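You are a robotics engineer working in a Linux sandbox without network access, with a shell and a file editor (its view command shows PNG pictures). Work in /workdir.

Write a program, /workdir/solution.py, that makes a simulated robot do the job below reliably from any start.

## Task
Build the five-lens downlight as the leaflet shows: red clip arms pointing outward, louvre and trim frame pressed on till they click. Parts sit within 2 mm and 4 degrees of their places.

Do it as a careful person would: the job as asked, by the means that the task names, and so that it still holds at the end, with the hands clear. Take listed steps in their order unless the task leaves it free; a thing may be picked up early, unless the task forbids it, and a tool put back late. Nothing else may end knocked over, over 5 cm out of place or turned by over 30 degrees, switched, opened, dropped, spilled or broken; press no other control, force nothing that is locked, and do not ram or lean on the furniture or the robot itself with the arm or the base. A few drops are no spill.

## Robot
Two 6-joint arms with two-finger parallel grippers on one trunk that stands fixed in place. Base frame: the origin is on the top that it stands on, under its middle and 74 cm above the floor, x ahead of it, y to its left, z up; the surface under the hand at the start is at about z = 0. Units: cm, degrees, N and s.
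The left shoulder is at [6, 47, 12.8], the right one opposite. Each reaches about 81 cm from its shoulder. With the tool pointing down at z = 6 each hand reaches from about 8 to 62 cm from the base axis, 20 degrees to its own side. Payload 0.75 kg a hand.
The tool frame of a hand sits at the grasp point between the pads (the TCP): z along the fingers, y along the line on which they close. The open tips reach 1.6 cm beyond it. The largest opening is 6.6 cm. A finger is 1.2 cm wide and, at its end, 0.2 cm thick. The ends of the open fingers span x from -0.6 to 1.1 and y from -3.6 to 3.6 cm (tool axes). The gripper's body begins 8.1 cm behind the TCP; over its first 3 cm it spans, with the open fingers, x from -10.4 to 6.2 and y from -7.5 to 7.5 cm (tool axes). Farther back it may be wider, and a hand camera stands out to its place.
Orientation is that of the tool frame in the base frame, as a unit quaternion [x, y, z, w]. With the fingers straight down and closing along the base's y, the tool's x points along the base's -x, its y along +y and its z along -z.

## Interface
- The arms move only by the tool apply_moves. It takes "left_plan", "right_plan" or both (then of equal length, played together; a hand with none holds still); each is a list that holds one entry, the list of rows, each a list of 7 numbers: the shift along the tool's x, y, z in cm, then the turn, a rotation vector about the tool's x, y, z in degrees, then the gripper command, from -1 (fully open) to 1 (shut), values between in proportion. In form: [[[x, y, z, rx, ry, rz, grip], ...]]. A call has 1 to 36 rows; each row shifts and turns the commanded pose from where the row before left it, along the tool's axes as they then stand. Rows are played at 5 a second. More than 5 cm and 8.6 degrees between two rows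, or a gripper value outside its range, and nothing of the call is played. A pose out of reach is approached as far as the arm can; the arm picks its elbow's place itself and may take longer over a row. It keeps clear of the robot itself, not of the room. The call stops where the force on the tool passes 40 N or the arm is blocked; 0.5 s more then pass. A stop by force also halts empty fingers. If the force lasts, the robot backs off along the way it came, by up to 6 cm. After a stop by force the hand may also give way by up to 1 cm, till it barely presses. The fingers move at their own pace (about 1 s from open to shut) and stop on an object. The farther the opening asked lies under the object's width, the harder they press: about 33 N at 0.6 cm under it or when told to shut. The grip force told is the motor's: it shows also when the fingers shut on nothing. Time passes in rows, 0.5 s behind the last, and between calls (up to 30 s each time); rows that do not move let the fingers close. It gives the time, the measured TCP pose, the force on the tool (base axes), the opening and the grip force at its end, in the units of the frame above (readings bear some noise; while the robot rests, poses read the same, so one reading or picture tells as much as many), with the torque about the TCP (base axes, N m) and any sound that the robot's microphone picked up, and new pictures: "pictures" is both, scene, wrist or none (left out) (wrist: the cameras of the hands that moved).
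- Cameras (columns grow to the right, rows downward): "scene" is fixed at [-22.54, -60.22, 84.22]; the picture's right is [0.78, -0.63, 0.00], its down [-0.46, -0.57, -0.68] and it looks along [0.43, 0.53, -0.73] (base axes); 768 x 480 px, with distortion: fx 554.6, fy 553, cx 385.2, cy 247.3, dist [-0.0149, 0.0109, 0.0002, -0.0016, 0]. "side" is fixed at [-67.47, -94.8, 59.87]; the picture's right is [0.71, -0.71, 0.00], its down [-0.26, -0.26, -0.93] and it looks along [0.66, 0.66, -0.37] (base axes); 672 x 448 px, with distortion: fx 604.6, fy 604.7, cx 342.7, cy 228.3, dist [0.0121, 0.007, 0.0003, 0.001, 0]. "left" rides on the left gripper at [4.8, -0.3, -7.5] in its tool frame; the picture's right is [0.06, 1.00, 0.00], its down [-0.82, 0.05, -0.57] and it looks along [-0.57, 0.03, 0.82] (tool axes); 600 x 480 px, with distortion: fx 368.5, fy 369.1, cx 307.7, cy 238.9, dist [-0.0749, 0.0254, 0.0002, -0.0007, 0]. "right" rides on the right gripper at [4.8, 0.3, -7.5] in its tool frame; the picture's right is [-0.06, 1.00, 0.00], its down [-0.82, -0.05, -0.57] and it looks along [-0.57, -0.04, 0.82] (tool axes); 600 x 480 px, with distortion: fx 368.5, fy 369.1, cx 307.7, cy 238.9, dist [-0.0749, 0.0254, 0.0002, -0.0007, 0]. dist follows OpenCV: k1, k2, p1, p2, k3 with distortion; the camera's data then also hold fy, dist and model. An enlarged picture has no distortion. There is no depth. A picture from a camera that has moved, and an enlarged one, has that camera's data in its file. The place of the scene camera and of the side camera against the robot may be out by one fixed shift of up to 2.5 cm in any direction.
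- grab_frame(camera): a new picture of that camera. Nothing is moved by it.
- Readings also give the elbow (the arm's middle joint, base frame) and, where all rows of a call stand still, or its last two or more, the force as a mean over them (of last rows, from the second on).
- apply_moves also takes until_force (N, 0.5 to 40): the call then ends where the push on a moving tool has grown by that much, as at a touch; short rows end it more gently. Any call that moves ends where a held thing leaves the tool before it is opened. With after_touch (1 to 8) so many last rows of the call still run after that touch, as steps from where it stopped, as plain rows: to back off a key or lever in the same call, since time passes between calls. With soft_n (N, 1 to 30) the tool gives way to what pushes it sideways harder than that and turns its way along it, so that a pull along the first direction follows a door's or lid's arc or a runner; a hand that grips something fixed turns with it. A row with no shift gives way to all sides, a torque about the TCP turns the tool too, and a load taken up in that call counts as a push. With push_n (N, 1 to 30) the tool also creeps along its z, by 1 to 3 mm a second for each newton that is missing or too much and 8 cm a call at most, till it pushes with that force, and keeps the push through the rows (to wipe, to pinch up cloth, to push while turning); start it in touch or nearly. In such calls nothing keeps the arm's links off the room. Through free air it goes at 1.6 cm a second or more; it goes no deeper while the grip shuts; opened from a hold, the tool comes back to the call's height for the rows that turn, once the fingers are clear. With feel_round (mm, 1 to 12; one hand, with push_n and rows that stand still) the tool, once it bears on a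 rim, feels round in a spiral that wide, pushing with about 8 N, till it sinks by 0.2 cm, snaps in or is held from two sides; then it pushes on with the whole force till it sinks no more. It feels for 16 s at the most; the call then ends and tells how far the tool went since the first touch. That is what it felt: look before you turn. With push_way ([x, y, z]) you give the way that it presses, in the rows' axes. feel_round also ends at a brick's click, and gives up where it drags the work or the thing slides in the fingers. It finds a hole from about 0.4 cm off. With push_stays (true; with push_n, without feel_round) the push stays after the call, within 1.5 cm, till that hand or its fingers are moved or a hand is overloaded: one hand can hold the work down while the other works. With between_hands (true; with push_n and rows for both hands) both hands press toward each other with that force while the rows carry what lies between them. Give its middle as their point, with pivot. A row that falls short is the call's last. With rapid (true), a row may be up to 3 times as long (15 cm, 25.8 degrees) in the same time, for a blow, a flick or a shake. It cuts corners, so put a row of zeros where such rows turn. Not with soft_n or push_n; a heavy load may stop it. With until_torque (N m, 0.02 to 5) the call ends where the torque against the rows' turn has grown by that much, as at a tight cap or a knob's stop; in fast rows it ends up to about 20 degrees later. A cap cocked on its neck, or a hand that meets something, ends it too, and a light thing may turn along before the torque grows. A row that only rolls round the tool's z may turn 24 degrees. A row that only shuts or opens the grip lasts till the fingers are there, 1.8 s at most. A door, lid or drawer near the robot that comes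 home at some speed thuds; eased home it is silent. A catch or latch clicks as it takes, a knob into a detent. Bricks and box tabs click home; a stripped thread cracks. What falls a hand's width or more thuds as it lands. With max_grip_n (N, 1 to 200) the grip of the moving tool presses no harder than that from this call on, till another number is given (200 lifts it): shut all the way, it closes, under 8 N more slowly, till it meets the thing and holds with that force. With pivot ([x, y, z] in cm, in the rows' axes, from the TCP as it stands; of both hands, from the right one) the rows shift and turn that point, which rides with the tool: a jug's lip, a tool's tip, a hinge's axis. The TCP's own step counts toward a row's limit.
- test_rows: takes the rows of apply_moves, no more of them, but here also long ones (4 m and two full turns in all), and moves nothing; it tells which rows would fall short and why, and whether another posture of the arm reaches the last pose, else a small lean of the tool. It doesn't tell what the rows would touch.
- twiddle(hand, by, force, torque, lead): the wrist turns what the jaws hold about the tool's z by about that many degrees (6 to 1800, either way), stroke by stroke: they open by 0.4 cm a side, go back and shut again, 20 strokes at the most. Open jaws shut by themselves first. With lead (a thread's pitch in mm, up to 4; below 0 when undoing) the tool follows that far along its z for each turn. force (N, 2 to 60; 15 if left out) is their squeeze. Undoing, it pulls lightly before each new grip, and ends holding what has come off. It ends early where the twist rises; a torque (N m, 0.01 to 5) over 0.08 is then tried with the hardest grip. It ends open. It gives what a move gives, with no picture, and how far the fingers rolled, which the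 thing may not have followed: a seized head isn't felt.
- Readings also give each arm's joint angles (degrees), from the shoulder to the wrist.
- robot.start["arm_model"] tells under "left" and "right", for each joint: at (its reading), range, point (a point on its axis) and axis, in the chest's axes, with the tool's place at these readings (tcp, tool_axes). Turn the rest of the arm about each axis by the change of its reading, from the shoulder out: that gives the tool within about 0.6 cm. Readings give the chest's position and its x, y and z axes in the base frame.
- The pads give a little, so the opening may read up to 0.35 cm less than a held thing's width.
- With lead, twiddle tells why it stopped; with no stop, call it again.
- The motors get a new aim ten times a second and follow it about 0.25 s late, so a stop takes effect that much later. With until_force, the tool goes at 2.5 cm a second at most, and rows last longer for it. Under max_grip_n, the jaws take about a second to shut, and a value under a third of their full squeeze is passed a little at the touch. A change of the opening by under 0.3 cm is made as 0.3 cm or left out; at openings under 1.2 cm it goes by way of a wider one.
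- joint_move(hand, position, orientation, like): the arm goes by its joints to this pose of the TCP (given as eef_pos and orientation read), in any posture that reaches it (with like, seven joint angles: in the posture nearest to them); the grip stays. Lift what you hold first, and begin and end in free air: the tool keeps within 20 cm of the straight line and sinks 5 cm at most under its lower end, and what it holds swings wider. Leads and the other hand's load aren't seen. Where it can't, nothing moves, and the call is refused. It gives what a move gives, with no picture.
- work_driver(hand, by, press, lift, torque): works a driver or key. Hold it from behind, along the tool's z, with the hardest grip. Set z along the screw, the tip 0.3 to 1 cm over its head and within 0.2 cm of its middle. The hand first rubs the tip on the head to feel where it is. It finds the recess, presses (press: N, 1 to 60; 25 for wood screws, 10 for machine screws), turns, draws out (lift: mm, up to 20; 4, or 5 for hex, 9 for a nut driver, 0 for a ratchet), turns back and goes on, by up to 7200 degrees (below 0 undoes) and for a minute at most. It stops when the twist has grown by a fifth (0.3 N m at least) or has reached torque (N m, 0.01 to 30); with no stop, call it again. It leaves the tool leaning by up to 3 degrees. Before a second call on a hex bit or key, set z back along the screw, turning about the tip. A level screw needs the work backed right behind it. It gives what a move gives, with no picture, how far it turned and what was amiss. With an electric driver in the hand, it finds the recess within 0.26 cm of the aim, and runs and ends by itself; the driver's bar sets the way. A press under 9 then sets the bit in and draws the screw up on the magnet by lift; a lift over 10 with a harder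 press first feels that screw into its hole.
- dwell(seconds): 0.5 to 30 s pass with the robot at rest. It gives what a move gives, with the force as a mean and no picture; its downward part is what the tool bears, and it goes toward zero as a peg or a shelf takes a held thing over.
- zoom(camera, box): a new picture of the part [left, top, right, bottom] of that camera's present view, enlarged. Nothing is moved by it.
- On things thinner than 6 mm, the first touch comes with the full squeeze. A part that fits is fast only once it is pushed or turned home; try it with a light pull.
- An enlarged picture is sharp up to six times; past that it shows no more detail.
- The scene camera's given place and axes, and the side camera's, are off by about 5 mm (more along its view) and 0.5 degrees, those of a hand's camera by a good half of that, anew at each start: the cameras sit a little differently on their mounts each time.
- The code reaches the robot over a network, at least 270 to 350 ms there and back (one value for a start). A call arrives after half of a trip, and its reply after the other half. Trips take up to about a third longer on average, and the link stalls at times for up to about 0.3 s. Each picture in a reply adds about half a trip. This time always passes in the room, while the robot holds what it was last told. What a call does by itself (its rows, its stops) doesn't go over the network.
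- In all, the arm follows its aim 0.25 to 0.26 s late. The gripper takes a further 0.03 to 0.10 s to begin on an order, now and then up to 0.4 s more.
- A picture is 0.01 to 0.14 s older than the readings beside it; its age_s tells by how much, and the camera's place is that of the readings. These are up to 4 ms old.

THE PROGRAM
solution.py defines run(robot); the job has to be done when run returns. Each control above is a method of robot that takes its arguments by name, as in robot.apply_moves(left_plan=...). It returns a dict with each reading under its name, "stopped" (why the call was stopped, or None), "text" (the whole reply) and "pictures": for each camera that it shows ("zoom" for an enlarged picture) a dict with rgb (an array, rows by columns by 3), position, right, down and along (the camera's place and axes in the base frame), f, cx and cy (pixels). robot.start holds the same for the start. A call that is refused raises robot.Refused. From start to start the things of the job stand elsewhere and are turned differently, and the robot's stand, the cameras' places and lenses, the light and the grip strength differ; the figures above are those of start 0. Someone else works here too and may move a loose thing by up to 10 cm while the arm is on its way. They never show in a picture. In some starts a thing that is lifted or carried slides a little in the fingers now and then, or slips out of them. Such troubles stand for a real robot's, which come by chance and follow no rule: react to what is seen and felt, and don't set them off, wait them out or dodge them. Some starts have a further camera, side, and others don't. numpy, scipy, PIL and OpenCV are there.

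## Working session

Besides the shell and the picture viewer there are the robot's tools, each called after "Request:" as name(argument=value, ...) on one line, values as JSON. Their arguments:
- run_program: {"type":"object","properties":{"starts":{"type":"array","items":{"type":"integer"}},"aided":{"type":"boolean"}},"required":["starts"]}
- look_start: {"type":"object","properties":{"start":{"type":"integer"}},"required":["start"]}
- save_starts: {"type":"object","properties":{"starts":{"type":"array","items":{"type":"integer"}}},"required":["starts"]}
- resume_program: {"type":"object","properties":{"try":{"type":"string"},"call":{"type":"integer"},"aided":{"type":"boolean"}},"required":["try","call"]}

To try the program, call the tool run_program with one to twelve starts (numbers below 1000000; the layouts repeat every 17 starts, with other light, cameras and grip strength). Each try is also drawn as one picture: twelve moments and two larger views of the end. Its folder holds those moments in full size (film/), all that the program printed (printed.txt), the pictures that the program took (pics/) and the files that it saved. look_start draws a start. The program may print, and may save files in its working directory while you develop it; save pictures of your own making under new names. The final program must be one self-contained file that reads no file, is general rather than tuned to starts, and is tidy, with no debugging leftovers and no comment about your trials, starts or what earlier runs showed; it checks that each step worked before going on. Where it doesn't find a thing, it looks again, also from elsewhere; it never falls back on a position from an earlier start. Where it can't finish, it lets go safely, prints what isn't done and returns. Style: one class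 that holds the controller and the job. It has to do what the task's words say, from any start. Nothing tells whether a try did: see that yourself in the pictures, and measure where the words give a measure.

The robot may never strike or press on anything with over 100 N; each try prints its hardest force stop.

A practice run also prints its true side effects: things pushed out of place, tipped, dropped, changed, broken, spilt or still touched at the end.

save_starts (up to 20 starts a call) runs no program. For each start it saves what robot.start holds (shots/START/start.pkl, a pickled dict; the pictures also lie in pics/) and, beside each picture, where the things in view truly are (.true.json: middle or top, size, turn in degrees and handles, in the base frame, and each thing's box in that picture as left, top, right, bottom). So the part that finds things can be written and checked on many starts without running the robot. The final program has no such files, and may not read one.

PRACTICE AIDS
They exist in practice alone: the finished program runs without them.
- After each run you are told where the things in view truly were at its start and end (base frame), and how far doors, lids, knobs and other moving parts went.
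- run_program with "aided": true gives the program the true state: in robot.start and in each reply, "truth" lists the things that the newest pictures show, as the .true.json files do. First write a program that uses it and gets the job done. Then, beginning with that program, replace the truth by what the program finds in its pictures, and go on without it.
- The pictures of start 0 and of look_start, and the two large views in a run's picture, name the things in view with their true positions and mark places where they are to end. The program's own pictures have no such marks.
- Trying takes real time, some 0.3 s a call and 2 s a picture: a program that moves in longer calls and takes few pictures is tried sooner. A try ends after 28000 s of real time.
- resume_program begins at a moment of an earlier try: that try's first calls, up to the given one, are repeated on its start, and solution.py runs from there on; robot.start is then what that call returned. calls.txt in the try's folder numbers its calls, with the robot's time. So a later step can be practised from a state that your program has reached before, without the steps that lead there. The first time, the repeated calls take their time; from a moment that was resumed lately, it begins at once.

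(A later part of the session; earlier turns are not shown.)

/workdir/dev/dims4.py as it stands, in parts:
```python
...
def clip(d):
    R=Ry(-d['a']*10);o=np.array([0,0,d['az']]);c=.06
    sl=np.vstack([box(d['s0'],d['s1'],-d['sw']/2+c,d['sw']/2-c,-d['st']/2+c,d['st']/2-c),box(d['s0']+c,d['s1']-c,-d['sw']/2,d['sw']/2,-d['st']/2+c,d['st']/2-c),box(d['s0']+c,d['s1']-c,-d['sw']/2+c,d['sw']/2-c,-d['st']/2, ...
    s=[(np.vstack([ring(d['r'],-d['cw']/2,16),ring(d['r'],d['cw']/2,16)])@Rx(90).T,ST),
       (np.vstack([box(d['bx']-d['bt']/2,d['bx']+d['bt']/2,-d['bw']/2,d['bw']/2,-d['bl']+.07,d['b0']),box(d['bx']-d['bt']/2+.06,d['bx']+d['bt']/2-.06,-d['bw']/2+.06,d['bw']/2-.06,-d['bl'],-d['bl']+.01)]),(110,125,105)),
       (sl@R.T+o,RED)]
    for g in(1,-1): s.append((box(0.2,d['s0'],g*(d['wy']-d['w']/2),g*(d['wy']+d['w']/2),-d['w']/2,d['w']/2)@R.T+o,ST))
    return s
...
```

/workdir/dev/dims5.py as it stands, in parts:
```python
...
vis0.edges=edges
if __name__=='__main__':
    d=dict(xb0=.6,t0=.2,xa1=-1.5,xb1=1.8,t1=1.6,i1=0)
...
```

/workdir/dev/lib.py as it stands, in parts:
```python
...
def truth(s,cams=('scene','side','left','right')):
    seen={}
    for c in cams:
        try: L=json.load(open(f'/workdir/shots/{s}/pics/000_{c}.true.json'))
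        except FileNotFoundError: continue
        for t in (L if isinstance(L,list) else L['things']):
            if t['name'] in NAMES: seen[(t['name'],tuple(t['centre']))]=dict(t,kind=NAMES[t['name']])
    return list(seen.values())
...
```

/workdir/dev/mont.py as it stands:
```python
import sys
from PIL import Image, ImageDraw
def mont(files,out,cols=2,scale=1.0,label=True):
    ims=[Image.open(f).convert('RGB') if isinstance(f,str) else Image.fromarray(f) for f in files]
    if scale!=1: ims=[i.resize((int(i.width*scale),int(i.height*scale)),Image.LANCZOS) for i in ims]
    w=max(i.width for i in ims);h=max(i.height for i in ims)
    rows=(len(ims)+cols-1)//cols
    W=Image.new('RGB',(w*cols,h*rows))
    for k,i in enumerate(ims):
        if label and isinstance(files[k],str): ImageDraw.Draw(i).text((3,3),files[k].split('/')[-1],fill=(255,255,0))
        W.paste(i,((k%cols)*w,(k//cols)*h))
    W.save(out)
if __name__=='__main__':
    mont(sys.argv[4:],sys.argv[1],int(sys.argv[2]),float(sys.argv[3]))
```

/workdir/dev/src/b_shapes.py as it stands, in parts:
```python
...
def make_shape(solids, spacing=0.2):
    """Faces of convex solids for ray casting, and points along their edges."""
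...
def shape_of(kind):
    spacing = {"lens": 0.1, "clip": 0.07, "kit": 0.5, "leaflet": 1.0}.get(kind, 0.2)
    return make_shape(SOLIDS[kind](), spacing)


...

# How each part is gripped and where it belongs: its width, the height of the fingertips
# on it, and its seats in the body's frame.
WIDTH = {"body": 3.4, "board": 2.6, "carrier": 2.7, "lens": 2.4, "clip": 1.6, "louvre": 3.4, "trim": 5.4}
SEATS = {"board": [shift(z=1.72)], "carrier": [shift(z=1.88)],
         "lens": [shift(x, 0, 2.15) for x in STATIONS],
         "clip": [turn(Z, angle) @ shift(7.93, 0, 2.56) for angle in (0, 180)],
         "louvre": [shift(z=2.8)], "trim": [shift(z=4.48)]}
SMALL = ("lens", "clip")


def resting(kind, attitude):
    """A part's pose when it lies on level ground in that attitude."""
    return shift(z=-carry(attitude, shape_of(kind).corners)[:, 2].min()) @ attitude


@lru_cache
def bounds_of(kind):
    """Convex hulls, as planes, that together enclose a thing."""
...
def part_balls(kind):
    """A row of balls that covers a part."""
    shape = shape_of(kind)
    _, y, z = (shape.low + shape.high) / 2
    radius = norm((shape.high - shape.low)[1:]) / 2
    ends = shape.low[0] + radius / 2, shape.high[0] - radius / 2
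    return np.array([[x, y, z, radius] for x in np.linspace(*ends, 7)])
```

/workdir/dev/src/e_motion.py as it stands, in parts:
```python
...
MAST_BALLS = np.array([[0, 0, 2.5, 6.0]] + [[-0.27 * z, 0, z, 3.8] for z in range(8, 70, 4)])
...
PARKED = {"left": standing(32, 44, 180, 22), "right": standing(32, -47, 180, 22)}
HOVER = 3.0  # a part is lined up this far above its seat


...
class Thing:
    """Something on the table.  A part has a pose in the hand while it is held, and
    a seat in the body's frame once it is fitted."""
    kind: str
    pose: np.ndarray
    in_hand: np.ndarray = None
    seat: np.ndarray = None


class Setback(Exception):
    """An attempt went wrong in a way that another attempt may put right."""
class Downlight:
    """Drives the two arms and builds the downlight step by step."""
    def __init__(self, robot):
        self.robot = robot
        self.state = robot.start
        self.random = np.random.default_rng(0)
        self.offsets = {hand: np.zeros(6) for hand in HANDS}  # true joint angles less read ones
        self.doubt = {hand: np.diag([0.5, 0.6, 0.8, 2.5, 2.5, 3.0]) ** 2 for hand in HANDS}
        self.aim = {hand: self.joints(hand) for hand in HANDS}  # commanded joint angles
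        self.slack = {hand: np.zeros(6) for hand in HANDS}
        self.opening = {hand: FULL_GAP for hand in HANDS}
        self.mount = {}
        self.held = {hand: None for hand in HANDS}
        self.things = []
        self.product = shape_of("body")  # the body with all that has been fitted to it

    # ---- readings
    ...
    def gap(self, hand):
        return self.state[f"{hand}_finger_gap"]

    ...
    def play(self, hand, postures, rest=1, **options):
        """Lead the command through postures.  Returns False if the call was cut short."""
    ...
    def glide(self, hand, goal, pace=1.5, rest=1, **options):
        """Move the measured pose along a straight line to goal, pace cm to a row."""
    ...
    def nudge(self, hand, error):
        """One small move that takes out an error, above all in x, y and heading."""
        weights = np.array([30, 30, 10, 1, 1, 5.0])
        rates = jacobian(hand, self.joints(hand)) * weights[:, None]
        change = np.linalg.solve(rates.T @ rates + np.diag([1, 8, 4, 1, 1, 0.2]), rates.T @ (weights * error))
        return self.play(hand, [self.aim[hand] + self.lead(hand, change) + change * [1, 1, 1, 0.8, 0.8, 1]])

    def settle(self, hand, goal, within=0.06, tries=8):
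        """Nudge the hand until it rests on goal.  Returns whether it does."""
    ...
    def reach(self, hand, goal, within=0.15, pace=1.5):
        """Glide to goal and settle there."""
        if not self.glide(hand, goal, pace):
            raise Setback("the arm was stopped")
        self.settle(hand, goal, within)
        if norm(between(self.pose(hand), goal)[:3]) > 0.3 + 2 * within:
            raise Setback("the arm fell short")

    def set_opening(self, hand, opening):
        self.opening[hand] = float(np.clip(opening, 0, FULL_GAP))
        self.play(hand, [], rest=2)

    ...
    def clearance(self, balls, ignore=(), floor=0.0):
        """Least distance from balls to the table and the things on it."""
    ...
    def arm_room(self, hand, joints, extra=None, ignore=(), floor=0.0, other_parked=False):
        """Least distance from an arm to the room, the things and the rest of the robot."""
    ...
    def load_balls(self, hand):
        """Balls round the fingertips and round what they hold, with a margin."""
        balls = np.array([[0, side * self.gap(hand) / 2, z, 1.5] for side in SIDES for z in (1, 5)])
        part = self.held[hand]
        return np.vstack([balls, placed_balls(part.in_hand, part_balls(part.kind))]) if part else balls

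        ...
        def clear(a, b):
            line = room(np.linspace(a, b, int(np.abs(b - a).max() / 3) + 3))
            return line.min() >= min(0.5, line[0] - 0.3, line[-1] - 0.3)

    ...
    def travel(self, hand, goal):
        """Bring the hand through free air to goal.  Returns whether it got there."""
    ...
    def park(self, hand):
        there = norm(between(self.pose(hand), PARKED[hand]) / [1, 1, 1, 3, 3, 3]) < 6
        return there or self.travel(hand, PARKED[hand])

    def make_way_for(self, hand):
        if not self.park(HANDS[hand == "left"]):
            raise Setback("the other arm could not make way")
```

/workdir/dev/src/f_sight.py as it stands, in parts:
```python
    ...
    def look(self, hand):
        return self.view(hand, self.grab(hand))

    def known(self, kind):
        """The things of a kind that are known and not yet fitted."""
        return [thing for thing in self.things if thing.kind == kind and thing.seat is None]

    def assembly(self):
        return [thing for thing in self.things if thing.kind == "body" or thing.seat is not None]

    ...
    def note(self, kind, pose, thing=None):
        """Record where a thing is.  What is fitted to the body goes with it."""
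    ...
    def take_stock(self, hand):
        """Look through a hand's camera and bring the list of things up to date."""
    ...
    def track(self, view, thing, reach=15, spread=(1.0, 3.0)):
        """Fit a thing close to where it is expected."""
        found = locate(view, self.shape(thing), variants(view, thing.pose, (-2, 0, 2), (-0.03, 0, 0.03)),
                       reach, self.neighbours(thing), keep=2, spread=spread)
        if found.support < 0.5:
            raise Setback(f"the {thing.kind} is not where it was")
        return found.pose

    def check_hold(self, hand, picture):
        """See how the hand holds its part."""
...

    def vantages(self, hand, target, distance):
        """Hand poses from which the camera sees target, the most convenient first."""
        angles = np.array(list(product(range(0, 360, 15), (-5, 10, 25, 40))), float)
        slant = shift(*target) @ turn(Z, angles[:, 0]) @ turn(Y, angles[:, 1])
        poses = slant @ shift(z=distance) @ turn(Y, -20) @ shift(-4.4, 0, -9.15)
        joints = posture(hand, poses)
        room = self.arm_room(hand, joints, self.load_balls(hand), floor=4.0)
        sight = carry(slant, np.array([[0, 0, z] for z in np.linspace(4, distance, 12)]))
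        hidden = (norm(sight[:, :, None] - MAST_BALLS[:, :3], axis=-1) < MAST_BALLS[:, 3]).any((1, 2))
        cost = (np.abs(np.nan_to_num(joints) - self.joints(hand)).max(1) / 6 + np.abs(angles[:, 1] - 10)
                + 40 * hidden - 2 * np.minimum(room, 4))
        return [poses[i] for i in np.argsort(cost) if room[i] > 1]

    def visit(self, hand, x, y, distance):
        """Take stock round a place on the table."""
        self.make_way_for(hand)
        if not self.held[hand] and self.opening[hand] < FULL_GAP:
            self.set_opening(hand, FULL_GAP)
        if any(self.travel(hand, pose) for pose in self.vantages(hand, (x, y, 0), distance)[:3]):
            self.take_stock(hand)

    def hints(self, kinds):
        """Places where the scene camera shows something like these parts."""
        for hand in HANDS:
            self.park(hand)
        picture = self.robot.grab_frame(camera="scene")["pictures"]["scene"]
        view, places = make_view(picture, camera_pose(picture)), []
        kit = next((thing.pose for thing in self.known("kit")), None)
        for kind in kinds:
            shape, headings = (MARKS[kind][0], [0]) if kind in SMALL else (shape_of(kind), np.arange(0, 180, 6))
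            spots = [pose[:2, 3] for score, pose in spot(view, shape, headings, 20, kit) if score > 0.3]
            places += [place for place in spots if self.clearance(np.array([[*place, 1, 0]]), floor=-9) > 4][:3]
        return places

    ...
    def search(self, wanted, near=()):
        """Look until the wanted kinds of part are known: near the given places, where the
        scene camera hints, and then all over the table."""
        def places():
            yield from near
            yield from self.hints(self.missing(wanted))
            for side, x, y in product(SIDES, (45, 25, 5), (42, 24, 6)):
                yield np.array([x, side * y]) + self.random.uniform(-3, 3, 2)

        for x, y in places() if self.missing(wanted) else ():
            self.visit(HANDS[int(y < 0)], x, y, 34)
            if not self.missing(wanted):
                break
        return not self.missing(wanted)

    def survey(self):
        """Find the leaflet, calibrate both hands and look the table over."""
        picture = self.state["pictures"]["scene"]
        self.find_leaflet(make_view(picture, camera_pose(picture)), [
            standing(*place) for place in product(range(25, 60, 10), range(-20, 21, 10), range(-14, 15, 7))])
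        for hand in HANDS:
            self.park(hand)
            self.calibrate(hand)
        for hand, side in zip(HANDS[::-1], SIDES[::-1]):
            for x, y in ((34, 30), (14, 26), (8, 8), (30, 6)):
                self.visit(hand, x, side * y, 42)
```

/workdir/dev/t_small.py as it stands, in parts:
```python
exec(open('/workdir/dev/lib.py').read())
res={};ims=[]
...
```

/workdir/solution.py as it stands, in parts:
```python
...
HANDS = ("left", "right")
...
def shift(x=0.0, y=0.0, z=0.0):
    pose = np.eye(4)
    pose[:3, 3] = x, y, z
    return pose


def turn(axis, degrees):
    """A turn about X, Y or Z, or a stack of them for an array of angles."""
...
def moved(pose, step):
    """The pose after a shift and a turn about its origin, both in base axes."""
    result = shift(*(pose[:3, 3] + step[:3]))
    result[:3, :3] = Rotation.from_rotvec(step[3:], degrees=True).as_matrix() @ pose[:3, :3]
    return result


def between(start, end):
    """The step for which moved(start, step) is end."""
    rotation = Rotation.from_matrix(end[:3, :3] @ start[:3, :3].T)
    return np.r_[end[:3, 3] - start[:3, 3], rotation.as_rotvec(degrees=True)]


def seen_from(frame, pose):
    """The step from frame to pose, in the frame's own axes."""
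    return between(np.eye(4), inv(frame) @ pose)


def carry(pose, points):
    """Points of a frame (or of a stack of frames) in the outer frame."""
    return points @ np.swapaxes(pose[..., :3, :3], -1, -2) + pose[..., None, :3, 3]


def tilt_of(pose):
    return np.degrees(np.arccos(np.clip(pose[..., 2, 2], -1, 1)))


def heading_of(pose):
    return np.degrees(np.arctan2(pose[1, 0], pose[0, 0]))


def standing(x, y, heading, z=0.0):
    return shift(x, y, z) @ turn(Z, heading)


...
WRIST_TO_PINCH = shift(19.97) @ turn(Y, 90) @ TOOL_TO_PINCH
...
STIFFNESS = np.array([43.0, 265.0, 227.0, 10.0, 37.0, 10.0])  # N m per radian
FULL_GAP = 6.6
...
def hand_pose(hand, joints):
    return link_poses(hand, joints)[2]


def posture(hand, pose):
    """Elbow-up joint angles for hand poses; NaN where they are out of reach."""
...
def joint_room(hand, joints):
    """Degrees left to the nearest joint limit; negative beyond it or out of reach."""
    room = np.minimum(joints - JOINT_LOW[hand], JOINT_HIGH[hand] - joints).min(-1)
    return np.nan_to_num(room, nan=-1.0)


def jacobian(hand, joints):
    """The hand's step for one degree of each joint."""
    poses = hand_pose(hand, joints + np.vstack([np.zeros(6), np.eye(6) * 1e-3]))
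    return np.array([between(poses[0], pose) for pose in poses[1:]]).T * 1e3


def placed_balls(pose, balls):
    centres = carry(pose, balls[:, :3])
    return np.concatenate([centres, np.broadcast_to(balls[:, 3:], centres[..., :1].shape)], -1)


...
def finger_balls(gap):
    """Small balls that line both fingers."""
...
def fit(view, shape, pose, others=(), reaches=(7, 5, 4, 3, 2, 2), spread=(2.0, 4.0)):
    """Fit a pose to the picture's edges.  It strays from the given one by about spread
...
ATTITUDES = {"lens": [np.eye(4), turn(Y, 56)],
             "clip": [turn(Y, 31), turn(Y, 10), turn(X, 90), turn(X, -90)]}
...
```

```bash
cd /workdir; python3 - <<'E'
p='dev/src/b_shapes.py';s=open(p).read()
i=s.index("# How each part is gripped");j=s.index("SEATS = {")
s=s[:i]+"# The seats of the parts in the body's frame, in the leaflet's order.\n"+s[j:]
s=s.replace('''SMALL = ("lens", "clip")
''','''SMALL = ("lens", "clip")
PRESSED = ("clip", "louvre", "trim")
WIDTH = {"body": 3.4, "board": 2.6, "carrier": 2.7, "lens": 2.4, "clip": 1.6, "louvre": 3.4, "trim": 5.4}
# The point of a part that the pads close on (x, z), and how far the fingertips reach past it.
PINCH = {"body": (0, 1.15, 0.5), "board": (0, 0.08, 0.33), "carrier": (0, 0.78, 0.45),
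         "lens": (0, 1.31, 0.36), "clip": (0.12, 0, 0.35), "louvre": (0, 1.6, 0.6), "trim": (0, 1.06, 0.6)}
# How the hand may lean along a part for the fingers to stay clear as it is fitted.
LEAN = {"body": (-60, 60), "board": (-15, 15), "carrier": (-15, 15), "lens": (-30, 30),
        "clip": (-5, 25), "louvre": (-10, 10), "trim": (-10, 10)}
''')
s+='''

def symmetries(kind, seated=False):
    """Turns that leave a part as it is; in its seat, those that leave room for the fingers."""
    if kind == "lens":
        return turn(Z, np.array([0, 20, -20, 180, 200, 160]) if seated else np.arange(0, 360, 15))
    return turn(Z, np.array([0] if kind == "clip" else [0, 180]))


@lru_cache
def grasps(kind):
    """Hand poses in a part's frame, and how awkward each is."""
    x, z, depth = PINCH[kind]
    slides = (0,) if kind in SMALL else (0, 2.5, -2.5, 4.5, -4.5, 5.8, -5.8)
    leans = range(-60, 61, 5 if kind == "clip" else 10)
    poses, costs = [], []
    for slide, lean, flip in product(slides, leans, (0, 180) if kind == "clip" else (0,)):
        poses.append(shift(x + slide, 0, z) @ turn(Y, lean) @ turn(Z, flip) @ shift(z=-depth))
        costs.append(abs(slide) / 2 + abs(lean) / 10 + flip / 90)
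    return np.array(poses), np.array(costs)


def suits(kind, grasp, spare=0.0):
    """Whether a part can be fitted with that grasp; spare widens the limits."""
    x, z, depth = PINCH[kind]
    pinched = (grasp @ shift(z=depth))[..., :3, 3] - [x, 0, z]
    lean = np.degrees(np.arctan2(grasp[..., 0, 2], grasp[..., 2, 2]))
    low, high = LEAN[kind]
    return ((np.abs(pinched[..., 0]) < 0.01 + (0.3 if kind in SMALL else 0.6) * spare)
            & (np.abs(pinched[..., 2]) < 0.01 + 0.4 * spare)
            & (np.abs(grasp[..., 2, 1]) < 0.01 + 0.12 * spare)
            & (lean > low - 0.1 - 7 * spare) & (lean < high + 0.1 + 7 * spare))
'''
open(p,'w').write(s)

p='dev/src/e_motion.py';s=open(p).read()
s=s.replace("    seat: np.ndarray = None\n","    seat: np.ndarray = None\n    seen_by: str = None  # the hand that has last seen it from close by\n")
open(p,'w').write(s)

p='dev/src/f_sight.py';s=open(p).read()
i=s.index("    def vantages(");j=s.index("    def visit(")
s=s[:i]+'''    def vantages(self, hand, target, distance, across=False):
        """Hand poses from which the camera sees the pose target, the most convenient first.
        With across, the target's length lies across the picture, above the fingertips."""
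        angles = np.array(list(product(range(0, 360, 15), (-5, 10, 20, 30, 40))), float)
        slant = target @ turn(Z, angles[:, 0]) @ turn(Y, angles[:, 1])
        poses = slant @ shift(z=distance) @ turn(Y, -12 if across else -20) @ shift(-4.4, 0, -9.15)
        joints = posture(hand, poses)
        room = self.arm_room(hand, joints, self.load_balls(hand), floor=4.0)
        sight = carry(slant, np.array([[0, 0, z] for z in np.linspace(4, distance, 12)]))
        hidden = (norm(sight[:, :, None] - MAST_BALLS[:, :3], axis=-1) < MAST_BALLS[:, 3]).any((1, 2))
        cost = (np.abs(np.nan_to_num(joints) - self.joints(hand)).max(1) / 6 + 40 * hidden
                + np.abs(angles[:, 1] - 10 - 10 * across) - 2 * np.minimum(room, 4)
                + across * 60 * np.cos(np.radians(angles[:, 0])) ** 2)
        return [poses[i] for i in np.argsort(cost) if room[i] > 1]

    def face(self, hand, target, distance, across=False):
        """Bring a hand's camera to where it sees target.  Returns whether that worked."""
        self.make_way_for(hand)
        if not self.held[hand]:
            self.opening[hand] = FULL_GAP
        return any(self.travel(hand, pose) for pose in self.vantages(hand, target, distance, across)[:3])

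'''+s[s.index("    def hints("):]
s=s.replace('''            self.visit(HANDS[int(y < 0)], x, y, 34)
''','''            hand = next((hand for hand in HANDS if self.held[hand]), HANDS[int(y < 0)])
            if self.face(hand, shift(x, y), 34):
                self.take_stock(hand)
''').replace('''                self.visit(hand, x, side * y, 42)
''','''                if self.face(hand, shift(x, side * y), 42):
                    self.take_stock(hand)
''')
open(p,'w').write(s)
E
cat > dev/src/g_plan.py <<'E'

    # ---- planning

    def pose_costs(self, hand, poses, ignore=()):
        """How awkward hand poses are for the arm; infinite where it cannot take them up."""
        joints = posture(hand, poses)
        room = self.arm_room(hand, joints, ignore=ignore, other_parked=True)
        freedom = joint_room(hand, joints - self.offsets[hand])
        cost = tilt_of(poses) / 20 + np.maximum(2.5 - room, 0) + np.maximum(4 - freedom, 0) / 2
        return np.where(room > 0.3, cost, np.inf)

    def pick_costs(self, hand, thing, pose=None, chosen=slice(None)):
        """Cost of picking a thing up, for each of its symmetries (rows) and grasps (columns)."""
        kind, pose = thing.kind, thing.pose if pose is None else pose
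        choices, awkward = (values[chosen] for values in grasps(kind))
        poses = (pose @ symmetries(kind))[:, None] @ choices
        cost = np.where(np.abs(poses[..., 2, 1]) < 0.2, awkward, np.inf)
        ignore = [thing] + (self.assembly() if kind == "body" else [])
        for stage in (poses, poses @ shift(z=APPROACH), shift(z=5) @ poses):
            cost[cost < np.inf] += self.pose_costs(hand, stage[cost < np.inf], ignore) / 2
        fingers = np.vstack([finger_balls(WIDTH[kind] + spare) for spare in (0, PLAY)])
        floor = carry(pose, shape_of(kind).corners)[:, 2].min() - (kind == "board")
        room = self.clearance(placed_balls(poses[cost < np.inf], fingers), ignore, floor - 0.3)
        cost[cost < np.inf] += np.where(room > 0, 8 * np.maximum(0.6 - room, 0), np.inf)
        return cost

    def place_costs(self, hand, kind, seat, choices):
        """Cost of bringing a part to a seat (in the base frame), by symmetry and grasp."""
        seats, aside = (seat @ symmetries(kind, True))[:, None], sidestep(kind)
        stages = (np.eye(4), shift(0, aside, HOVER), shift(0, -aside, HOVER), shift(0, 0, HOVER + 5))
        poses = np.array([seats @ stage @ choices for stage in stages])
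        return self.pose_costs(hand, poses, self.assembly()).sum(0) / 2 + np.abs(seats[..., 0, 1] * 0)

    def direct_costs(self, hand, kind, seat):
        """For each grasp, the cost of fitting a part to a seat with it."""
        choices, costs = grasps(kind)
        good = suits(kind, choices)
        costs = np.full(len(costs), np.inf)
        costs[good] = self.place_costs(hand, kind, seat, choices[good]).min(0)
        return costs

    def free_places(self, balls, ignore):
        """Poses in the middle of the table at which balls have room, with that room."""
        x, y, heading = np.array(list(product(range(16, 44, 3), range(-18, 19, 3), range(0, 360, 15)))).T
        poses = turn(Z, heading)
        poses[:, 0, 3], poses[:, 1, 3] = x, y
        room = self.clearance(placed_balls(poses, balls), ignore, floor=-9)
        return poses[room > 1.2], room[room > 1.2]

    def choose_site(self):
        """Where to build: the body's own place, unless another one is much easier."""
        body = self.known("body")[0]
        parts = [thing for thing in self.things if thing.kind in SEATS and thing.seat is None]
        picks = {(hand, part): self.pick_costs(hand, part).min(0) for hand in HANDS for part in parts}

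        def cost(site):
            total = 0.0
            for kind in ("clip", "louvre", "lens"):
                for seat in SEATS[kind][::4 if kind == "lens" else 1]:
                    fitting = {hand: self.direct_costs(hand, kind, site @ seat) for hand in HANDS}
                    total += min(costs.min() for costs in fitting.values())
                    alike = [part for part in parts if part.kind == kind
                             or kind == "louvre" and part.kind not in SMALL]
                    for part in alike:
                        direct = min((picks[hand, part] + fitting[hand]).min() for hand in HANDS)
                        total += min(direct, 25) / (1 + (kind in SMALL))
                    if total == np.inf:
                        return total
            return total

        sites, room = self.free_places(SITE_BALLS, [body])
        half = sites[:, 1, 0] >= 0
        sites, room = sites[half], np.minimum(room[half], 4)
        order = np.argsort(norm(sites[:, :2, 3] - [29, 2], axis=1) - 2 * room)[:70]
        options = [(cost(sites[i]) + 20 - 3 * room[i], sites[i]) for i in order]
        here = standing(*body.pose[:2, 3], heading_of(body.pose))
        if self.clearance(placed_balls(here, SITE_BALLS), [body], floor=-9) > 0:
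            options.append((cost(here) - 12, None))
        best, site = min(options, key=lambda option: option[0], default=(np.inf, None))
        if best == np.inf:
            raise Setback("there is no room to build")
        return site

    def choose_rest(self, hand, seats):
        """Where to set the held part down, so that it can best be fitted from there."""
        part = self.held[hand]
        kind, grasp = part.kind, inv(part.in_hand)
        balls = part_balls(kind) + [0, 0, 0, 1.0]
        places, room = self.free_places(balls, [])
        body = self.known("body")[0].pose
        places = places[norm((places[:, None, :2, 3] - carry(body, SITE_BALLS[:, :3])[:, :2]), axis=-1).min(1) > 6]
        fitting = {other: np.min([self.direct_costs(other, kind, body @ seat) for seat in seats], 0)
                   for other in HANDS}
        usual = ATTITUDES[kind][0] if kind in SMALL else np.eye(4)
        as_it_lay = turn(Z, -heading_of(part.pose)) @ shift(*-part.pose[:3, 3]) @ part.pose
        options = []
        for extra, attitude in ((0, usual), (30, as_it_lay)):
            poses = places @ resting(kind, attitude)
            cost = sum(self.pose_costs(hand, shift(z=z) @ poses @ grasp) for z in (0, 7)) / 2 + extra
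            cost += norm(poses[:, :2, 3] - [28, 0], axis=1) / 4
            for i in [i for i in np.argsort(cost + self.random.uniform(0, 3, len(cost))) if cost[i] < np.inf][:60]:
                after = min((self.pick_costs(other, part, poses[i], costs < np.inf) + costs[costs < np.inf])
                            .min(initial=np.inf) for other, costs in fitting.items())
                options.append((cost[i] + min(after, 50), poses[i]))
            if options and min(option[0] for option in options) < 30:
                break
        if not options:
            raise Setback(f"there is no room to set the {kind} down")
        return min(options, key=lambda option: option[0])[1]
E
sed -i 's/ + np.abs(seats\[..., 0, 1\] \* 0)//' dev/src/g_plan.py
python3 - <<'E'
p='/workdir/dev/src/e_motion.py';s=open(p).read()
s=s.replace('''HOVER = 3.0  # a part is lined up this far above its seat
''','''SITE_BALLS = np.array([[x, 0, 2, 3.2 if abs(x) < 8 else 2.0] for x in range(-10, 11, 2)])
APPROACH = 9.0  # a part is first looked at from this far above its grasp
PLAY = 1.3  # the fingers open this much wider than the part
HOVER = 3.0  # a part is lined up this far above its seat


def sidestep(kind):
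    """How far a held part must move aside for the camera to see what is below it."""
    return 2.0 + 0.75 * WIDTH[kind]
''')
open(p,'w').write(s)
E
cat > dev/src/h_job.py <<'E'

    # ---- handling parts

    def choose_grasp(self, hand, thing, extra):
        """The best grasp, given an extra cost for each.  The thing's pose is turned to suit it."""
        poses = thing.pose @ symmetries(thing.kind)
        choices = grasps(thing.kind)[0]
        swing = np.abs(posture(hand, poses[:, None] @ choices) - self.joints(hand)).max(-1)
        cost = self.pick_costs(hand, thing) + extra + np.nan_to_num(swing) / 60
        if cost.min() == np.inf:
            raise Setback(f"the {thing.kind} cannot be gripped as planned")
        row, column = np.unravel_index(cost.argmin(), cost.shape)
        thing.pose = poses[row]
        return choices[column]

    def pick(self, hand, thing, extra=0.0):
        """Pick a thing up, steering the fingers round it by the hand's camera."""
        kind = thing.kind
        self.make_way_for(hand)
        self.opening[hand] = min(WIDTH[kind] + PLAY, FULL_GAP)
        for _ in range(3):
            grasp = self.choose_grasp(hand, thing, extra)
            above = thing.pose @ grasp @ shift(z=APPROACH)
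            if norm(between(self.pose(hand), above) / [1, 1, 1, 5, 5, 5]) < 3.5 and thing.seen_by == hand:
                break
            if not self.travel(hand, above):
                raise Setback(f"there is no way to the {kind}")
            if thing not in self.take_stock(hand):
                self.lose(thing)
                raise Setback(f"the {kind} is not where it was")
            thing.seen_by = hand
        for height in (3.0, 0.5):
            self.reach(hand, thing.pose @ grasp @ shift(z=height), 0.12)
            self.note(kind, self.track(self.look(hand), thing), thing)
        self.settle(hand, thing.pose @ grasp, 0.05)
        self.set_opening(hand, WIDTH[kind] - 1.0)
        thing.in_hand = inv(self.pose(hand)) @ thing.pose
        thing.in_hand[1, 3] = 0.0
        self.held[hand] = thing
        if abs(self.gap(hand) - WIDTH[kind] + 0.1) > 0.4:
            self.let_go(hand)
            raise Setback(f"the fingers missed the {kind}")
        self.glide(hand, shift(z=5) @ self.pose(hand), 1.0)
        self.check_hold(hand, self.grab(hand))

    def lose(self, thing):
        """Strike a thing off the list, and remember where to look for it first."""
        self.last_seen = [thing.pose[:2, 3]]
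        if thing in self.things:
            self.things.remove(thing)

    def let_go(self, hand):
        """Open the fingers a little and lift them clear."""
        part, self.held[hand] = self.held[hand], None
        self.note(part.kind, self.pose(hand) @ part.in_hand, part)
        self.set_opening(hand, max(WIDTH[part.kind], self.gap(hand)) + 0.9)
        self.glide(hand, shift(z=2.5) @ self.pose(hand), 0.6, rest=0)
        self.glide(hand, shift(z=4.5) @ self.pose(hand))

    def lower(self, hand, goal):
        """Step down to goal, keeping on line, or until something bears the hand.
        Returns the height that is left."""
        owed, free_aim = 0.0, self.aim[hand]
        while owed < 0.6:
            error = between(self.pose(hand), goal)
            height = -error[2]
            if height < 0.06:
                return height
            error[2] = -min(height + 0.03, 0.3)
            error[3:5] -= np.clip(error[3:5], -0.4, 0.4)
            if not self.nudge(hand, error * np.r_[[owed < 0.2] * 2, 1, [owed < 0.2] * 3]):
                raise Setback("the arm was stopped")
            sunk = height - (self.pose(hand) - goal)[2, 3]
            owed = max(owed - error[2] - 1.3 * sunk, 0.0)
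            if sunk > 0.08:
                free_aim = self.aim[hand]
        self.play(hand, [free_aim])
        return (self.pose(hand) - goal)[2, 3]

    def press(self, hand, most=34):
        """Push straight down, harder and harder, until it clicks.  Returns whether it did."""
        start, nominal = self.aim[hand], self.joints(hand)
        rates = jacobian(hand, nominal)
        give = -np.degrees(np.degrees(rates[2]) / 100 / STIFFNESS)  # of each joint, per newton
        wrist = (self.pose(hand) @ inv(WRIST_TO_PINCH))[:3, 3]
        trim, clicked = np.zeros(6), False
        for force in range(4, most + 1, 3):
            if not self.play(hand, [start + give * force + trim]):
                return False
            self.log("press", force, between(hand_pose(hand, nominal), self.pose(hand)), self.state[f"{hand}_wrist_force"], self.state["text"].count("click"))
            if "click" in self.state["text"]:
                clicked = True
                break
            drift = (self.pose(hand) @ inv(WRIST_TO_PINCH))[:3, 3] - wrist
            trim += posture(hand, shift(*-drift[:2]) @ hand_pose(hand, nominal)) - nominal
        pressed = self.aim[hand]
        self.play(hand, np.linspace(pressed, start, 4)[1:])
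        return clicked

    def set_down(self, hand, pose):
        """Stand the held part on the table at pose."""
        part = self.held[hand]
        if not self.travel(hand, shift(z=7) @ pose @ inv(part.in_hand)):
            raise Setback(f"there is no way to set the {part.kind} down")
        self.take_stock(hand)
        self.check_hold(hand, self.state["pictures"][hand])
        if self.clearance(placed_balls(pose, part_balls(part.kind)), floor=-9) < 0.3:
            raise Setback("something is in the way")
        goal = pose @ inv(part.in_hand)
        self.reach(hand, shift(z=1.2) @ goal, 0.3)
        self.lower(hand, shift(z=-1.5) @ goal)
        self.let_go(hand)
        part.seen_by = None

    def line_up(self, hand, seat):
        """The hand's pose with its part at hover height over a seat.  The part hides its seat,
        so the body is seen from both sides, which also cancels errors in the hand's heading."""
        part, body = self.held[hand], self.known("body")[0]
        aside = sidestep(part.kind)

        def goal(y, z):
            return body.pose @ seat @ shift(0, y, z) @ inv(part.in_hand)

        if not self.travel(hand, goal(aside, HOVER + 3.5)):
            raise Setback("there is no way to the body")
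        fits = []
        for y in (None, aside, -aside):
            if y:
                self.reach(hand, goal(y, HOVER), 0.3)
            picture = self.grab(hand)
            self.check_hold(hand, picture)
            try:
                fits.append(self.track(self.view(hand, picture), body, spread=(1.0, 2.0)))
            except Setback:
                body.seen_by = None
                raise
            self.note("body", fits[-1])
        self.log("two sides", seen_from(fits[1], fits[2]))
        self.note("body", moved(fits[1], between(fits[1], fits[2]) / 2))
        return goal(0, HOVER)

    def place(self, hand, seat):
        """Put the held part into a seat, given in the body's frame, and let go of it."""
        part = self.held[hand]
        hover = self.line_up(hand, seat)
        goal = shift(z=-HOVER) @ hover
        self.reach(hand, hover, 0.2)
        self.reach(hand, shift(z=ENTRY[part.kind] + 0.45) @ goal, 0.05, 0.8)
        self.log("entry", between(self.pose(hand), goal))
        height = self.lower(hand, shift(z=-0.3 * (part.kind in PRESSED)) @ goal)
        self.log("lowered", height, between(self.pose(hand), goal), self.state["text"].count("click"))
        height = (self.pose(hand) - goal)[2, 3]
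        if height > ENTRY[part.kind] - 0.3:
            self.glide(hand, shift(z=3) @ hover)
            raise Setback(f"the {part.kind} did not go in")
        if part.kind in PRESSED:
            self.press(hand)
        self.let_go(hand)

    def see_body(self, hand):
        """Look at the body from the side, and return that view."""
        for _ in range(3):
            if not self.search(["body"], self.last_seen):
                break
            body = self.known("body")[0]
            target = standing(*body.pose[:2, 3], heading_of(body.pose), 3.0)
            if not self.face(hand, target, 20, across=True):
                break
            view = self.look(hand)
            try:
                self.note("body", self.track(view, body, 15 if body.seen_by == hand else 45))
                body.seen_by = hand
                return view
            except Setback:
                if body not in self.take_stock(hand):
                    self.lose(body)
        raise Setback("the body cannot be seen")

    def inspect(self, hand, part, seat):
        """Check that a part sits in its seat, and if so count it as fitted."""
        view, body = self.see_body(hand), self.known("body")[0]
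        found = fit(view, shape_of(part.kind), body.pose @ seat, [(self.product, body.pose)], spread=(0.3, 3.0))
        error = seen_from(body.pose @ seat, found.pose)
        self.log("inspect", part.kind, round(found.support, 2), error)
        if found.support < 0.5 or norm(error[:3]) > 0.25 or norm(error[3:]) > 5:
            part.pose = found.pose
            raise Setback(f"the {part.kind} does not sit right")
        part.seat, part.pose = seat, body.pose @ seat
        self.product = make_shape(self.product.solids + [
            (carry(seat, corners), colour) for corners, colour in shape_of(part.kind).solids], 0.15)

    # ---- the job

    def free_seats(self, kind):
        taken = [thing.seat[:3, 3] for thing in self.things if thing.kind == kind and thing.seat is not None]
        return [seat for seat in SEATS[kind] if all(norm(seat[:3, 3] - place) > 1 for place in taken)]

    def holder(self):
        return next((hand for hand in HANDS if self.held[hand]), None)

    def set_up_body(self):
        """Leave the body where both arms can work on it, or carry it to such a place."""
        if not self.holder() and not self.search(["body"], self.last_seen):
            raise Setback("the body was not found")
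        body, site = self.known("body")[0], self.choose_site()
        self.log("site", None if site is None else (site[:2, 3], heading_of(site)))
        if site is None and not self.holder():
            return
        sites = site @ symmetries("body")
        if not self.holder():
            choices = grasps("body")[0]
            extra = {hand: sum(self.pose_costs(hand, shift(z=z) @ sites[:, None] @ choices, [body])
                               for z in (0, 7)).min(0) for hand in HANDS}
            hand = min(HANDS, key=lambda hand: (self.pick_costs(hand, body) + extra[hand]).min())
            self.pick(hand, body, extra[hand])
        hand = self.holder()
        self.set_down(hand, sites[self.pose_costs(hand, sites @ inv(body.in_hand)).argmin()])
        self.see_body(hand)

    def fetch(self, kind):
        """Pick up a part of this kind, if possible with a grasp that lets it be fitted."""
        if not self.search([kind, "body"], self.last_seen):
            raise Setback(f"no {kind} was found")
        body, options = self.known("body")[0], []
        for hand in HANDS:
            fitting = np.min([self.direct_costs(hand, kind, body.pose @ seat) for seat in self.free_seats(kind)], 0)
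            extra = np.minimum(fitting, 40)
            for thing in self.known(kind):
                options.append(((self.pick_costs(hand, thing) + extra).min() - (body.seen_by == hand),
                                hand, thing, extra))
        cost, hand, thing, extra = min(options, key=lambda option: option[0])
        self.log("fetch", kind, hand, round(cost, 1), thing.pose[:3, 3])
        if cost == np.inf:
            raise Setback(f"the {kind} is out of reach")
        if cost < 39 and body.seen_by != hand:
            self.see_body(hand)
        thing.seen_by = None
        self.pick(hand, thing, extra)

    def add(self, kind):
        """Fit one part of this kind, by way of the table if it needs a new grasp."""
        for _ in range(4):
            if not self.holder():
                self.fetch(kind)
            hand, body = self.holder(), self.known("body")[0]
            part, seats = self.held[hand], self.free_seats(kind)
            grasp = inv(part.in_hand)
            self.log("in hand", seen_from(np.eye(4), grasp), self.gap(hand))
            cost = np.array([self.place_costs(hand, kind, body.pose @ seat, grasp[None])[:, 0] for seat in seats])
            if suits(kind, grasp, spare=1.0) and cost.min() < np.inf:
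                if body.seen_by != hand:
                    self.see_body(hand)
                cost += np.abs(symmetries(kind, True)[:, 0, 1]) * 3
                number, variant = np.unravel_index(cost.argmin(), cost.shape)
                seat = seats[number] @ symmetries(kind, True)[variant]
                self.place(hand, seat)
                self.inspect(hand, part, seat)
                return
            self.set_down(hand, self.choose_rest(hand, seats))
        raise Setback(f"no grasp of the {kind} lets it be fitted")

    def recover(self):
        """After a setback, lift the hands clear and forget what they no longer hold."""
        for hand in HANDS:
            part = self.held[hand]
            if part and self.gap(hand) < WIDTH[part.kind] - 0.6:
                self.held[hand] = None
                self.lose(part)
                self.last_seen.insert(0, self.pose(hand)[:2, 3])
            if self.pose(hand)[2, 3] < 9:
                self.glide(hand, shift(z=10 - self.pose(hand)[2, 3]) @ self.pose(hand), 1.0)

    def persist(self, step, *arguments, tries=6):
        """Carry out a step, and try it again after a setback."""
        for attempt in range(tries):
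            try:
                return step(*arguments)
            except Setback as setback:
                print(f"Setback: {setback}.")
                self.recover()
                if attempt == tries - 1:
                    raise

    def build(self):
        """Do the whole job, and say what is left undone if that proves impossible."""
        steps = [kind for kind, seats in SEATS.items() for _ in seats]
        try:
            self.persist(self.survey)
            self.persist(self.search, ["body"] + steps)
            self.persist(self.set_up_body)
            while steps:
                self.persist(self.add, steps[0])
                steps.pop(0)
            print("The downlight is built.")
        except Setback:
            print("Not fitted:", ", ".join(steps))
        for hand in HANDS:
            self.park(hand)

    def log(self, *words):
        pass


def run(robot):
    Downlight(robot).build()
E
python3 - <<'E'
p='/workdir/dev/src/e_motion.py';s=open(p).read()
s=s.replace("        self.things = []\n","        self.things = []\n        self.last_seen = []  # where to look first for something that has gone missing\n")
open(p,'w').write(s)
p='/workdir/dev/src/b_shapes.py';s=open(p).read()
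s=s.replace('''SMALL = ("lens", "clip")
''','''ENTRY = {"board": 1.08, "carrier": 0.92, "lens": 1.03, "clip": 1.32, "louvre": 0.95, "trim": 0.92}
SMALL = ("lens", "clip")
''')
open(p,'w').write(s)
E
cat > dev/x_dev.py <<'E'


import time, pickle
np.set_printoptions(precision=2,suppress=True,linewidth=190)
NAMES={'narrow downlight body':'body','wide led board':'board','lens carrier':'carrier','cone lens':'lens','spring clip':'clip','glare louvre':'louvre','trim frame':'trim','leaflet':'leaflet','kitting board':'kit'}
class Spy:
    def __init__(s,robot): s.r=robot;s.n=0;s.start=robot.start;s.Refused=robot.Refused;s.d=None;s.calls=[]
    def __getattr__(s,k):
        def f(**kw):
            s.n+=1;o=getattr(s.r,k)(**kw);t=o.get('text','')
            s.calls.append((s.n,k,{a:b for a,b in o.items() if a!='pictures'},{h:s.d.aim[h].copy() for h in HANDS}))
            if k=='apply_moves' and (o['stopped'] or any(w in t.lower() for w in('sound','click','thud','out of reach','heard'))):
                s.d.log('REPLY',o['stopped'],[l[:150] for l in t.split('\n') if any(w in l.lower() for w in('sound','click','thud','reach','heard','stop'))])
            return o
        return f
def run(robot):
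    spy=Spy(robot);d=Downlight(spy);spy.d=d;F=open('log.txt','w')
    def log(*w): print('%d %.0fs'%(spy.n,d.state.get('time_s',0)),*w,file=F,flush=True)
    d.log=log
    rec=d.recover
    def recover():
        import sys
        log('SETBACK',sys.exc_info()[1]);rec()
    d.recover=recover
    add=d.add
    def add2(kind):
        pickle.dump({k:v for k,v in vars(d).items() if k in('offsets','doubt','aim','slack','opening','mount','held','things','product','last_seen')}|{'things':[vars(t) for t in d.things],'held':None,'product':None},open('ck_%d.pkl'%spy.n,'wb'));log('== add',kind);return add(kind)
    d.add=add2
    grab=d.grab;shots=[]
    def grab2(hand):
        p=grab(hand);shots.append(dict(n=spy.n,hand=hand,pose=d.pose(hand),gap=d.gap(hand),mount=d.mount.get(hand),things=[dict(vars(t),held=t is d.held[hand]) for t in d.things],picture={k:v for k,v in p.items() if k!='rgb'},truth=d.state.get('truth')));return p
    d.grab=grab2
    try: d.build()
    finally:
        log('cpu %.0f'%time.process_time());pickle.dump((shots,spy.calls),open('trace.pkl','wb'))
E
cat > dev/mk.sh <<'E'
cd /workdir; cat dev/src/*.py dev/${1:-x_dev}.py > solution.py; python3 -c "import solution"
E
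sh dev/mk.sh
cat > dev/t_plan.py <<'E'
exec(open('/workdir/dev/lib.py').read())
def world(s):
    d=Downlight(SimpleNamespace(start=start(s)));T=truth(s)
    for t in T:
        k=t['kind'];x,y,z=t['centre'];h=t['yaw']
        if k=='leaflet': p=standing(x-9.65,y,h+90)
        elif k=='clip':
            p=standing(x,y,h,0 if t['tilt']>20 else .6)@resting(k,turn(Y,t['tilt']));c=carry(p,np.array([[1.5,0,-.5]]))[0];p[:2,3]-=c[:2]-[x,y]
        elif k=='lens': p=standing(x,y,h,.6*(z>1.2))@resting(k,turn(Y,t['tilt']))
        else: p=standing(x,y,h,1.5*(k=='board'))
        d.note(k,p)
    if not d.known('leaflet'): d.note('leaflet',standing({2:35,3:50,4:46,5:46,8:50,11:49}[s],0,0))
    return d
if __name__=='__main__':
  for s in eval(sys.argv[1]):
    d=world(s);t0=time.time()
    try: site=d.choose_site()
    except Exception as e: print(s,'ERR',repr(e));continue
    b=d.known('body')[0];o='%d body %s %.0f -> '%(s,b.pose[:2,3],heading_of(b.pose))+('stay' if site is None else '%s %.0f'%(site[:2,3],heading_of(site)))+' %.0fs '%(time.time()-t0)
    if site is not None: o+='pick %.0f '%min(d.pick_costs(h,b).min() for h in HANDS);b.pose=site
    for k in SEATS:
        o+=' '+k[:4]
        for t in d.known(k):
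            c={h:(d.pick_costs(h,t)+np.minimum(np.min([d.direct_costs(h,k,b.pose@q) for q in SEATS[k]],0),40)).min() for h in HANDS};h=min(c,key=c.get)
            o+=' %s%.0f'%(h[0],c[h])
        for t in d.known(k): d.things.remove(t)
    print(o)
E
time python3 dev/t_plan.py "range(17)"
```

```text
Traceback (most recent call last):
  File "/workdir/dev/t_plan.py", line 1, in <module>
    exec(open('/workdir/dev/lib.py').read())
    ~~~~^^^^^^^^^^^^^^^^^^^^^^^^^^^^^^^^^^^^
  File "<string>", line 2, in <module>
  File "/workdir/dev/src/f_sight.py", line 4
    def grab(self, hand):
IndentationError: unexpected indent

real	0m0.361s
user	0m0.518s
sys	0m0.040s
```

```bash
cd /workdir; sed -i "2s/.*/exec(compile(''.join(open(_f).read() for _f in sorted(glob.glob('\/workdir\/dev\/src\/*.py'))),'\/workdir\/solution.py','exec'))/" dev/lib.py; time python3 dev/t_plan.py "range(17)"
```

```text
0 body [19.3 -1.9] -176 -> [28.  3.] 30 2s pick 1  boar l0 carr r49 lens l0 l5 l2 l5 r0 clip l3 l1 louv r45 trim r0
1 body [38.1 -5.3] 128 -> [37. -3.] 105 2s pick 0  boar l3 carr r2 lens l0 l0 l0 l0 l0 clip l12 l1 louv r0 trim r3
2 body [15.1  2. ] -94 -> [ 28. -15.] 75 0s pick 7  boar l40 carr r0 lens linf l5 l5 l10 linf clip r2 l43 louv linf trim r4
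3 body [18.1  2.6] -91 -> [28.  6.] 150 1s pick 3  boar l0 carr l3 lens l0 l46 l1 l0 l0 clip l2 l2 louv r40 trim r40
4 body [17.  -4.3] -173 -> [22. -6.] 75 1s pick 2  boar l4 carr r1 lens l0 l0 l0 l0 l6 clip l2 l2 louv linf trim r40
5 body [36.3  4.6] 92 -> [34.  3.] 45 3s pick 0  boar l0 carr l0 lens l12 l0 l0 l47 l7 clip l2 l4 louv r0 trim r3
6 body [34.6 -6.4] 89 -> [31.  0.] 45 3s pick 0  boar l0 carr r3 lens l0 l0 l0 l0 r5 clip linf l2 louv r0 trim r0
7 body [30.4  0.9] -119 -> [28.  0.] 30 3s pick 0  boar l0 carr l52 lens l0 l0 l1 l0 l0 clip l44 l2 louv r0 trim r0
8 body [22.7  7.8] -170 -> [28.  0.] 150 2s pick 0  boar l0 carr r0 lens l0 l3 l7 l0 l0 clip l3 l43 louv r0 trim r0
9 body [ 12.5 -20.2] 30 -> [ 22. -18.] 75 1s pick 2  boar l40 carr r0 lens l6 r0 r0 l6 r1 clip l7 l43 louv r0 trim r0
10 body [ 40.7 -27. ] -6 -> [ 31. -18.] 120 1s pick 0  boar l40 carr r0 lens l6 l6 r0 r0 l6 clip l7 l44 louv r4 trim r0
11 body [35.2  7.4] 168 -> [37. -3.] 90 2s pick 0  boar l3 carr r3 lens l0 l0 l3 l1 r0 clip r2 l6 louv r0 trim r0
12 body [ 21.7 -14.8] -29 -> stay 1s  boar l40 carr r0 lens r10 l40 l40 r0 l40 clip l42 r2 louv r0 trim r43
13 body [ 27.2 -10. ] 91 -> [25. -6.] 90 2s pick 0  boar l1 carr r0 lens l0 l0 l0 l49 l9 clip l2 l2 louv r0 trim r0
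14 body [ 26.3 -30.2] 77 -> [28. -3.] 165 2s pick 0  boar l0 carr r50 lens l0 l0 l5 l12 l0 clip l4 linf louv r0 trim r0
15 body [25.  -3.9] 156 -> stay 2s  boar l0 carr r3 lens l2 l4 l0 l0 r0 clip l45 l46 louv r44 trim r0
16 body [21.8 -4.6] -82 -> stay 1s  boar l40 carr r43 lens r0 r0 l3 l3 l3 clip r2 l42 louv r1 trim r4
real	0m38.915s
user	0m38.796s
sys	0m0.244s
```

Request:
run_program(starts=[11], aided=true)

```text
start 11: the program ran to its end; ended at 156 s after 71 calls; force stops 0; side effects: lin body is still touched; picture: runs/018_start11/film.png
truly, at the start (base frame, cm): narrow downlight body middle [35.2, 7.4, 1.4], turned 168.0 degrees; wide led board middle [31.5, 24.2, 1.7], turned -90.0 degrees; lens carrier middle [10.1, -27.0, 0.7], turned -152.0 degrees; cone lens middle [20.5, 13.7, 0.8], turned -98.0 degrees; cone lens middle [39.4, 38.5, 0.8], turned -83.0 degrees; cone lens middle [17.2, 1.5, 0.8], turned -49.0 degrees; cone lens middle [18.7, 27.9, 0.8], turned 95.0 degrees; cone lens middle [30.7, -7.4, 0.8], turned -96.0 degrees; spring clip middle [26.2, -0.8, 0.3], turned -28.0 degrees; spring clip middle [45.8, 26.2, 0.3], turned -13.0 degrees; glare louvre middle [27.3, -19.5, 1.3], turned 154.0 degrees; trim frame middle [53.3, -37.9, 0.6], turned 84.0 degrees; kitting board middle [31.5, 24.2, 1.0], turned -90.0 degrees
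truly, at the end (base frame, cm): narrow downlight body middle [29.3, 43.8, 22.3], turned -179.0 degrees; wide led board middle [31.5, 24.2, 1.7], turned -90.0 degrees; lens carrier middle [10.1, -27.0, 0.7], turned -152.0 degrees; cone lens middle [20.5, 13.7, 0.8], turned -98.0 degrees; cone lens middle [39.4, 38.5, 0.8], turned -83.0 degrees; cone lens middle [17.2, 1.5, 0.8], turned -49.0 degrees; cone lens middle [18.7, 27.9, 0.8], turned 95.0 degrees; cone lens middle [30.7, -7.4, 0.8], turned -96.0 degrees; spring clip middle [26.2, -0.8, 0.3], turned -28.0 degrees; spring clip middle [45.8, 26.2, 0.3], turned -13.0 degrees; glare louvre middle [27.3, -19.5, 1.3], turned 154.0 degrees; trim frame middle [53.3, -37.9, 0.6], turned 84.0 degrees; kitting board middle [31.5, 24.2, 1.0], turned -90.0 degrees
Setback: the body is not seen in the fingers.
Setback: the body is not seen in the fingers.
Setback: the body is not seen in the fingers.
Setback: the body is not seen in the fingers.
Setback: the body is not seen in the fingers.
Setback: the body is not seen in the fingers.
Not fitted: board, carrier, lens, lens, lens, lens, lens, clip, clip, louvre, trim
```

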